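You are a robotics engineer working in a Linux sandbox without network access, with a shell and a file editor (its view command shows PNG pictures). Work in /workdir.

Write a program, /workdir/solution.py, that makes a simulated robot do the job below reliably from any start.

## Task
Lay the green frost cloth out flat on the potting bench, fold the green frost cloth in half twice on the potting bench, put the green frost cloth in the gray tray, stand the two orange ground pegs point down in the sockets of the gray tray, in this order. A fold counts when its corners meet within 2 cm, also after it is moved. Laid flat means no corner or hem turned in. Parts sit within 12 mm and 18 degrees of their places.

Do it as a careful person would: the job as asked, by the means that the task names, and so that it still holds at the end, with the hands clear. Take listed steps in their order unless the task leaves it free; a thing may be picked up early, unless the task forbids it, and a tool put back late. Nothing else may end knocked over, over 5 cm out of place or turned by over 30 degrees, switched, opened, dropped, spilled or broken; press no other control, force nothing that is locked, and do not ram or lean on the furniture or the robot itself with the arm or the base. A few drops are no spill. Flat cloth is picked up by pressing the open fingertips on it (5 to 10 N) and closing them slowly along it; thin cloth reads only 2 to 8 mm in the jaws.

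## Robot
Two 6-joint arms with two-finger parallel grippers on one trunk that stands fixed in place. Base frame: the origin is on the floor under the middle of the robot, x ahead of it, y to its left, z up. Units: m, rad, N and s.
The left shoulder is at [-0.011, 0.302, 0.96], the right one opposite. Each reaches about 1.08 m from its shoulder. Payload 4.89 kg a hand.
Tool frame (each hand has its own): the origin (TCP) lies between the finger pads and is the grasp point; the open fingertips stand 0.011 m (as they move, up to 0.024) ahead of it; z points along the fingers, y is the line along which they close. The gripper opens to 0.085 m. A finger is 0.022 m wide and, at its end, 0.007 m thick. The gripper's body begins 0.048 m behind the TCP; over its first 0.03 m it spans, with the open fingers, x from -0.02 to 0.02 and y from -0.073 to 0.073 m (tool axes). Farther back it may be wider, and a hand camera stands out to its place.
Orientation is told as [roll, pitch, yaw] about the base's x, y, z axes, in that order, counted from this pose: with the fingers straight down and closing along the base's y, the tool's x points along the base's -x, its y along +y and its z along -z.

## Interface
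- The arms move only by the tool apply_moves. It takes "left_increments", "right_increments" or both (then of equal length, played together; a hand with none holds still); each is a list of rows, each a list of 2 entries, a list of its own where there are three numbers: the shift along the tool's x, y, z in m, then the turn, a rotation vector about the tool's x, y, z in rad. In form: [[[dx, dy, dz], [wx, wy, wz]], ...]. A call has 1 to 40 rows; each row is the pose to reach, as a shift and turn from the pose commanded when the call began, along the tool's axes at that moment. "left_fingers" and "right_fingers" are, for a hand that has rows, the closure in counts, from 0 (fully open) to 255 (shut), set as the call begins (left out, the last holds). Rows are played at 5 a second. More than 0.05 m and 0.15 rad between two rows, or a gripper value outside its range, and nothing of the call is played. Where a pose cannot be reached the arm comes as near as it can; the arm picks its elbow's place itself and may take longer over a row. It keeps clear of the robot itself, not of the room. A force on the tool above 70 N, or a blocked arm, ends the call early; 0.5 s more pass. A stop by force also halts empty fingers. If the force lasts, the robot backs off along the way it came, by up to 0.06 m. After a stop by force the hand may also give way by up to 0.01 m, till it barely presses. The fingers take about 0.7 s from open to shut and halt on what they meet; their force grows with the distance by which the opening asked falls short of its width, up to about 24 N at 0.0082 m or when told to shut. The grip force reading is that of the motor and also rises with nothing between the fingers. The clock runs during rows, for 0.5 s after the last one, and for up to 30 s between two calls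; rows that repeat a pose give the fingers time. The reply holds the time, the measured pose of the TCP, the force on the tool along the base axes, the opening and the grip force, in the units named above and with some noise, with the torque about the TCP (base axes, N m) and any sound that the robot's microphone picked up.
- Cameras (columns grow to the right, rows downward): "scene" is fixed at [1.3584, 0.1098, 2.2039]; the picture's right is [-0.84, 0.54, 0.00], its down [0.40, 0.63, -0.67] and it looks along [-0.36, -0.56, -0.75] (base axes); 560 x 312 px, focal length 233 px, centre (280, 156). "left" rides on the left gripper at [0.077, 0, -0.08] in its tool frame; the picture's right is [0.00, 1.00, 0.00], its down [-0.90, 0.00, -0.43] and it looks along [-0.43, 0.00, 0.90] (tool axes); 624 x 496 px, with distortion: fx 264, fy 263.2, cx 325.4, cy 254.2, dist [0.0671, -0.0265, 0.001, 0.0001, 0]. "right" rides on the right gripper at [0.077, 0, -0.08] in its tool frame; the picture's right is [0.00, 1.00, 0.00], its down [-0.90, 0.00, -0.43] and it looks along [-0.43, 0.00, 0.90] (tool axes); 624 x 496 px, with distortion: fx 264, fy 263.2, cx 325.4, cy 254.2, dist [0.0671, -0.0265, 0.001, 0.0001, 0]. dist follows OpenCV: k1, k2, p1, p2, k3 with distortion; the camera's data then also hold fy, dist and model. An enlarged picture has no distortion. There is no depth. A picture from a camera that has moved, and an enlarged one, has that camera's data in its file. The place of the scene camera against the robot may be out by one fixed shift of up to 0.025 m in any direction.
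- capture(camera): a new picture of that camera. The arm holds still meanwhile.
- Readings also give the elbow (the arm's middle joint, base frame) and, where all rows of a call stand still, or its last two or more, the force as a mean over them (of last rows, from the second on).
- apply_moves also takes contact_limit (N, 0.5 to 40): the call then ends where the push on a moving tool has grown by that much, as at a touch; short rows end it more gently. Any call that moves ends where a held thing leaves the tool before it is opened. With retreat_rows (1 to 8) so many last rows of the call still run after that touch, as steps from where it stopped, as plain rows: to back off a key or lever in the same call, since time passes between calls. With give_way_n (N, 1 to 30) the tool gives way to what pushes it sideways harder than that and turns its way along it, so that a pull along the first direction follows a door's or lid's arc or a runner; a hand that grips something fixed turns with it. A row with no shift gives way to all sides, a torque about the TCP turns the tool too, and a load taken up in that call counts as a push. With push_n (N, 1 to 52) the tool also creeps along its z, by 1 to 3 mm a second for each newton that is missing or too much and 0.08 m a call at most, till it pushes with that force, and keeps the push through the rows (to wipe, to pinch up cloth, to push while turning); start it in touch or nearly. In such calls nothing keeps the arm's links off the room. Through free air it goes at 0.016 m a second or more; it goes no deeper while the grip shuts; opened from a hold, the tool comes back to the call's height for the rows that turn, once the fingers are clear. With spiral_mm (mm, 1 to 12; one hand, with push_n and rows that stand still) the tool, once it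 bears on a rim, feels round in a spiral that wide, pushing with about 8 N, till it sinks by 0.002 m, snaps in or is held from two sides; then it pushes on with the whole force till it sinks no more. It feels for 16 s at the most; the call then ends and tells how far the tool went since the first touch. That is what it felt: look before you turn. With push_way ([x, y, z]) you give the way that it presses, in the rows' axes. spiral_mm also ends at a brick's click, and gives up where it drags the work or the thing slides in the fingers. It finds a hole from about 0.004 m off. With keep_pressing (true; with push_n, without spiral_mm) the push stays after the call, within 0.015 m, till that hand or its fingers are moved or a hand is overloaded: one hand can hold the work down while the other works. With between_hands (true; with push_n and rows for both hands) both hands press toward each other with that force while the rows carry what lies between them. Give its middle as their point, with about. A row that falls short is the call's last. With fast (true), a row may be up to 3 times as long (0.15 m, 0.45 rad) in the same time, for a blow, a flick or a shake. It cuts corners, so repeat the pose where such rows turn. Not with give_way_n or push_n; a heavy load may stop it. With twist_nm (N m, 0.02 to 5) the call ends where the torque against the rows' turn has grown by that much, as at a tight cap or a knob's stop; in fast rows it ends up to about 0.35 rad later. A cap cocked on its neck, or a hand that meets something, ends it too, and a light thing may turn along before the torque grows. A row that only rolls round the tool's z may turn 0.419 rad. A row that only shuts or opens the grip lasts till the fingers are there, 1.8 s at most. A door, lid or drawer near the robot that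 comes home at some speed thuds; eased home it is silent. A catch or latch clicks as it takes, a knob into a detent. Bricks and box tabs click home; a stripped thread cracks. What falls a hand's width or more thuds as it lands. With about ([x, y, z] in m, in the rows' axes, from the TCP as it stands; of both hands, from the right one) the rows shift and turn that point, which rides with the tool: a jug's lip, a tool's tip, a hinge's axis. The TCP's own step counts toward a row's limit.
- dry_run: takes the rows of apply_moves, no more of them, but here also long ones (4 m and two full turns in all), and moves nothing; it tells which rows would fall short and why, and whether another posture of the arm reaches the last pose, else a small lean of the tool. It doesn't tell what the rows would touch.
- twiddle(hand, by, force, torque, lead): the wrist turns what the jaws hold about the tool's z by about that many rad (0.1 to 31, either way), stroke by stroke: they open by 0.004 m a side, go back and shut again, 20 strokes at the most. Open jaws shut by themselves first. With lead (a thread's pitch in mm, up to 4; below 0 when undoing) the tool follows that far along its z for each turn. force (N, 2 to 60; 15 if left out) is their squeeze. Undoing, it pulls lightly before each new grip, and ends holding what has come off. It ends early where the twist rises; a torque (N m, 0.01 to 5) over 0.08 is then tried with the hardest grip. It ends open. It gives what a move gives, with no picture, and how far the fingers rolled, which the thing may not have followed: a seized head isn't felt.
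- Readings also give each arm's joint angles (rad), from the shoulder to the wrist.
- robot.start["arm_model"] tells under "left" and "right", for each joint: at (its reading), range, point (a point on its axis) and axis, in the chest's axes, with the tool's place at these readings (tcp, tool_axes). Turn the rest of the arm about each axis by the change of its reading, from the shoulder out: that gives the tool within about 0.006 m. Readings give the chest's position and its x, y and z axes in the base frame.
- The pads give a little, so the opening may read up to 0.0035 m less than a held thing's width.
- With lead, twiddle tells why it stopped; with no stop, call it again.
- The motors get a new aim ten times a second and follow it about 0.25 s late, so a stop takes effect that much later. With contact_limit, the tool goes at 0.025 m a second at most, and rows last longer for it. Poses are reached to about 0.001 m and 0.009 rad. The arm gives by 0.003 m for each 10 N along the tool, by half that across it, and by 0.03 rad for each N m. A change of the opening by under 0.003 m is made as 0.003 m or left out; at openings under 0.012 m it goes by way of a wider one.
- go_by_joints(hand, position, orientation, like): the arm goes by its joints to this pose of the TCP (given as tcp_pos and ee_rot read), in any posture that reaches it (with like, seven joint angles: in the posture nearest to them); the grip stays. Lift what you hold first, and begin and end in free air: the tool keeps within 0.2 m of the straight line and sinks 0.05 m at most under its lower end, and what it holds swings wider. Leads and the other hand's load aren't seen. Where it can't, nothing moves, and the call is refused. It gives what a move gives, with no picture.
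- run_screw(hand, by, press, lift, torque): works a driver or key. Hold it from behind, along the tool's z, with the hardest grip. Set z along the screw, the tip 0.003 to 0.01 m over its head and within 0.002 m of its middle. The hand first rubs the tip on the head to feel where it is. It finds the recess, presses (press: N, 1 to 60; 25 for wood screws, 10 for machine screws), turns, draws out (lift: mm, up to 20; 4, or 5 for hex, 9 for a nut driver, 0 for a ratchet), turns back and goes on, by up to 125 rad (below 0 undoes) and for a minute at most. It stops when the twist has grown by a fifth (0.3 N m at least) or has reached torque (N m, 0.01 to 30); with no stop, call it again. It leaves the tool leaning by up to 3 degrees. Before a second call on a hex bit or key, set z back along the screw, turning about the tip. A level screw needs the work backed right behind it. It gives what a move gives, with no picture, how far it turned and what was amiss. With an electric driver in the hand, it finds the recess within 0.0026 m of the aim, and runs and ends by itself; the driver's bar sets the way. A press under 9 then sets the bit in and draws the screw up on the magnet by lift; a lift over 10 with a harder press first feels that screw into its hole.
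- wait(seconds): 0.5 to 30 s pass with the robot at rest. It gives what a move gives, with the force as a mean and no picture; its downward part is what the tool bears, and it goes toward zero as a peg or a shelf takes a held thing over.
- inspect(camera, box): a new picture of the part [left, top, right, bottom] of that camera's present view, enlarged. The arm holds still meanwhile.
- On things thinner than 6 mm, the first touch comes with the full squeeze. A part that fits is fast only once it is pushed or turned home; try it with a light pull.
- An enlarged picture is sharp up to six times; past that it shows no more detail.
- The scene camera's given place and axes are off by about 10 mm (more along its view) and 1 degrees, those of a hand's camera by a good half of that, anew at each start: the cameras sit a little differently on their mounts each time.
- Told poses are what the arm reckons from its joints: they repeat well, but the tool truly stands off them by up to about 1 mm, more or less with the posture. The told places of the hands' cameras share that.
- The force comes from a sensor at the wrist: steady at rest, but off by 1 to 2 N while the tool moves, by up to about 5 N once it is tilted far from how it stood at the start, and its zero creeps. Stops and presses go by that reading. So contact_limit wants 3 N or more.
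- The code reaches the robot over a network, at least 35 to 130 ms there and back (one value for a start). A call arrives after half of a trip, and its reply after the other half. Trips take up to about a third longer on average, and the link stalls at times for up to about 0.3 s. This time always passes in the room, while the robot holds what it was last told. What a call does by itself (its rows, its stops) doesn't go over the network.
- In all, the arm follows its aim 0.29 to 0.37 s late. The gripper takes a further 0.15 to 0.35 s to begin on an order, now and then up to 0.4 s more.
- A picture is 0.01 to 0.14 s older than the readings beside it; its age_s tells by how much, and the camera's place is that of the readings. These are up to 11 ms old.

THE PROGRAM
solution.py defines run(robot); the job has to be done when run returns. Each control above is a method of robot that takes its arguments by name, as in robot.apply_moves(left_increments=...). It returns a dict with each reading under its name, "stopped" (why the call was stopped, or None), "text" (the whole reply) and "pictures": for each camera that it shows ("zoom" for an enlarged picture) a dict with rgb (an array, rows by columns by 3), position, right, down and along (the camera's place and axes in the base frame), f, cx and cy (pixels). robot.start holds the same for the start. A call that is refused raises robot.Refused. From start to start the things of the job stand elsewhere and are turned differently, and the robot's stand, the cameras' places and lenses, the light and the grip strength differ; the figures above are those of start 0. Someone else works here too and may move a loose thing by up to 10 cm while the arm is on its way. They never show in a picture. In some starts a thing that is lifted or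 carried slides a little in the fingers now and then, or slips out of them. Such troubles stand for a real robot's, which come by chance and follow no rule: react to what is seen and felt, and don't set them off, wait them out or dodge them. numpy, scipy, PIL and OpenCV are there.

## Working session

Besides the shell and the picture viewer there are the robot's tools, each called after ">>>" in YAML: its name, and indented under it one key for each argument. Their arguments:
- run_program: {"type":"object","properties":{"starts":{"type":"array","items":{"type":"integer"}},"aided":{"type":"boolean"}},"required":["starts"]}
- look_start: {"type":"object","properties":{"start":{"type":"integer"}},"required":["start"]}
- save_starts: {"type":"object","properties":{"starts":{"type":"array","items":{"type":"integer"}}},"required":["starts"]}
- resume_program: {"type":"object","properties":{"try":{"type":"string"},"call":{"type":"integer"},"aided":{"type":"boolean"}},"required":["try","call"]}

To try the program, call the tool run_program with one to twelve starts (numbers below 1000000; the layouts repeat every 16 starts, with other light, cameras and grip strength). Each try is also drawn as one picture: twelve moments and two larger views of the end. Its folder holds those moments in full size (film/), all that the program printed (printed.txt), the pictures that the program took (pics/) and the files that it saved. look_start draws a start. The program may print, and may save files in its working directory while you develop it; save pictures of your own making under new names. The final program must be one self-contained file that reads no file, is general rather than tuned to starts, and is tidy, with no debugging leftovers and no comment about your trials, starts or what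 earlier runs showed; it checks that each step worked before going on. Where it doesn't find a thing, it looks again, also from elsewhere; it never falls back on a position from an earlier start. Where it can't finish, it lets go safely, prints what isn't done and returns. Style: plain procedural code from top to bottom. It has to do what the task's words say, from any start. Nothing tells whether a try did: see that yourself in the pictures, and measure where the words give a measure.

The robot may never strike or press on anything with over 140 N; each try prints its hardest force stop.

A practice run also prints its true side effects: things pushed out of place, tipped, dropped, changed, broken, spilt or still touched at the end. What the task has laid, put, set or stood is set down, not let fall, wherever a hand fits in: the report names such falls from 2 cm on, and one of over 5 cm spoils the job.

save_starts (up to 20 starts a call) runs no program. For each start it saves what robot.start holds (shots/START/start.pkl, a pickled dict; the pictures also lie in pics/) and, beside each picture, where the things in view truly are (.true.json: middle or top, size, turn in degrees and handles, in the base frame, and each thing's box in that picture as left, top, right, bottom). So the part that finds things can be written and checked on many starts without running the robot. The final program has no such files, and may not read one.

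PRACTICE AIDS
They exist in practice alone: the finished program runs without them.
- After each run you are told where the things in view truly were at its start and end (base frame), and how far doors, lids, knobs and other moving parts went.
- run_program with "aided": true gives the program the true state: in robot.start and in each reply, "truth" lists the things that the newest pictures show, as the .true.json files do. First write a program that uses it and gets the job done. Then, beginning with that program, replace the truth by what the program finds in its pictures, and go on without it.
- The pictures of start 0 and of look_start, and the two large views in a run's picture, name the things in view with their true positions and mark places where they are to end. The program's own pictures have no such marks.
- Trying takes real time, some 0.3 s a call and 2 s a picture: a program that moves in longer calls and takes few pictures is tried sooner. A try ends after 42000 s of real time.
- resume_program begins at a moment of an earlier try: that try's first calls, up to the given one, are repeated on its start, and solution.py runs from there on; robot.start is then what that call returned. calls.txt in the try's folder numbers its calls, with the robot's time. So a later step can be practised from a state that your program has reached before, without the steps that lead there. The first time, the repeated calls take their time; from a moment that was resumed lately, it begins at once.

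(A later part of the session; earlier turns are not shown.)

View /workdir/dev/m.png

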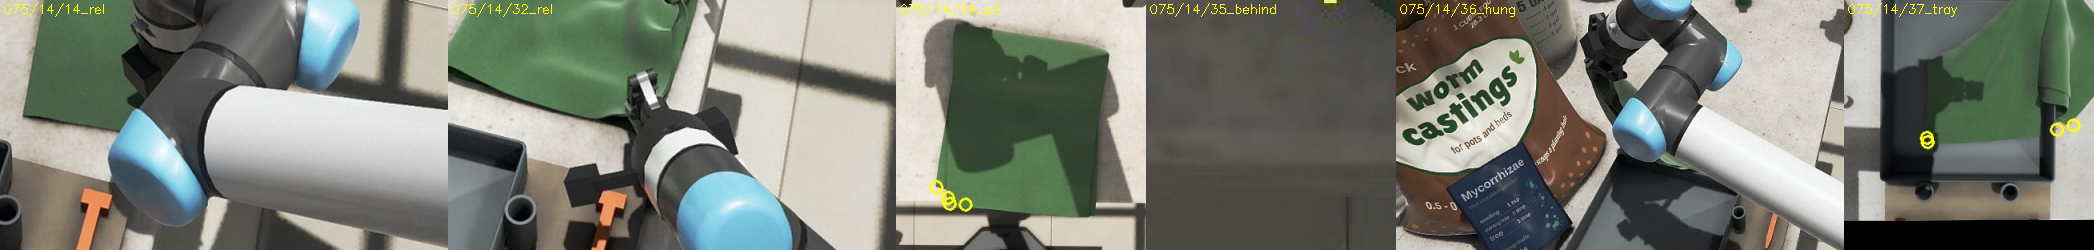

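```bash
cd /workdir; ls; ls dev; wc -l dev/*.py
```

```text
__pycache__
dev
old
pics
runs
shots
solution.py
start0
cal
cal.py
core.py
dbg.py
e1.py
e10.py
e2.py
e3.py
e4.py
e5.py
e6.py
e7.py
e8.py
e9.py
ed.py
exp.txt
flat.py
flat_old.py
fold.py
fold_1h.py
fold_dir.py
fold_old.py
fold_rev.py
geo.py
kin.py
l.sh
left.png
lib0.py
lib1.py
m.png
main.py
main_dir.py
mk.sh
mock.py
mock2.py
montage.py
pegs.py
plan.txt
right.png
s.sh
scene.png
show.py
t1.py
t10.py
t11.py
t2.py
t3.py
t4.py
t5.py
t6.py
t7.py
t8.py
t9.py
v.sh
x1.py
x10.py
x11.py
x12.py
x13.py
x14.py
x15.py
x16.py
x17.py
x18.py
x19.py
x2.py
x20.py
x21.py
x22.py
x23.py
x3.py
x4.py
x5.py
x6.py
x7.py
x8.py
x9.py
    56 dev/cal.py
   659 dev/core.py
    81 dev/dbg.py
    23 dev/e1.py
    14 dev/e10.py
    14 dev/e2.py
    23 dev/e3.py
    32 dev/e4.py
    39 dev/e5.py
    24 dev/e6.py
    10 dev/e7.py
    33 dev/e8.py
    13 dev/e9.py
     4 dev/ed.py
   408 dev/flat.py
   229 dev/flat_old.py
   160 dev/fold.py
    75 dev/fold_1h.py
   128 dev/fold_dir.py
    68 dev/fold_old.py
   100 dev/fold_rev.py
    18 dev/geo.py
    30 dev/kin.py
    78 dev/lib0.py
   158 dev/lib1.py
    33 dev/main.py
    33 dev/main_dir.py
    96 dev/mock.py
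    14 dev/mock2.py
    17 dev/montage.py
   146 dev/pegs.py
     9 dev/show.py
    16 dev/t1.py
    10 dev/t10.py
     7 dev/t11.py
    32 dev/t2.py
    14 dev/t3.py
    15 dev/t4.py
    12 dev/t5.py
    24 dev/t6.py
    16 dev/t7.py
    16 dev/t8.py
     6 dev/t9.py
    24 dev/x1.py
     2 dev/x10.py
     2 dev/x11.py
    49 dev/x12.py
    17 dev/x13.py
    12 dev/x14.py
    21 dev/x15.py
    20 dev/x16.py
    26 dev/x17.py
    34 dev/x18.py
    17 dev/x19.py
    48 dev/x2.py
    27 dev/x20.py
    27 dev/x21.py
     9 dev/x22.py
    48 dev/x23.py
    28 dev/x3.py
    38 dev/x4.py
    33 dev/x5.py
    18 dev/x6.py
    18 dev/x7.py
    25 dev/x8.py
    14 dev/x9.py
  3550 total
```

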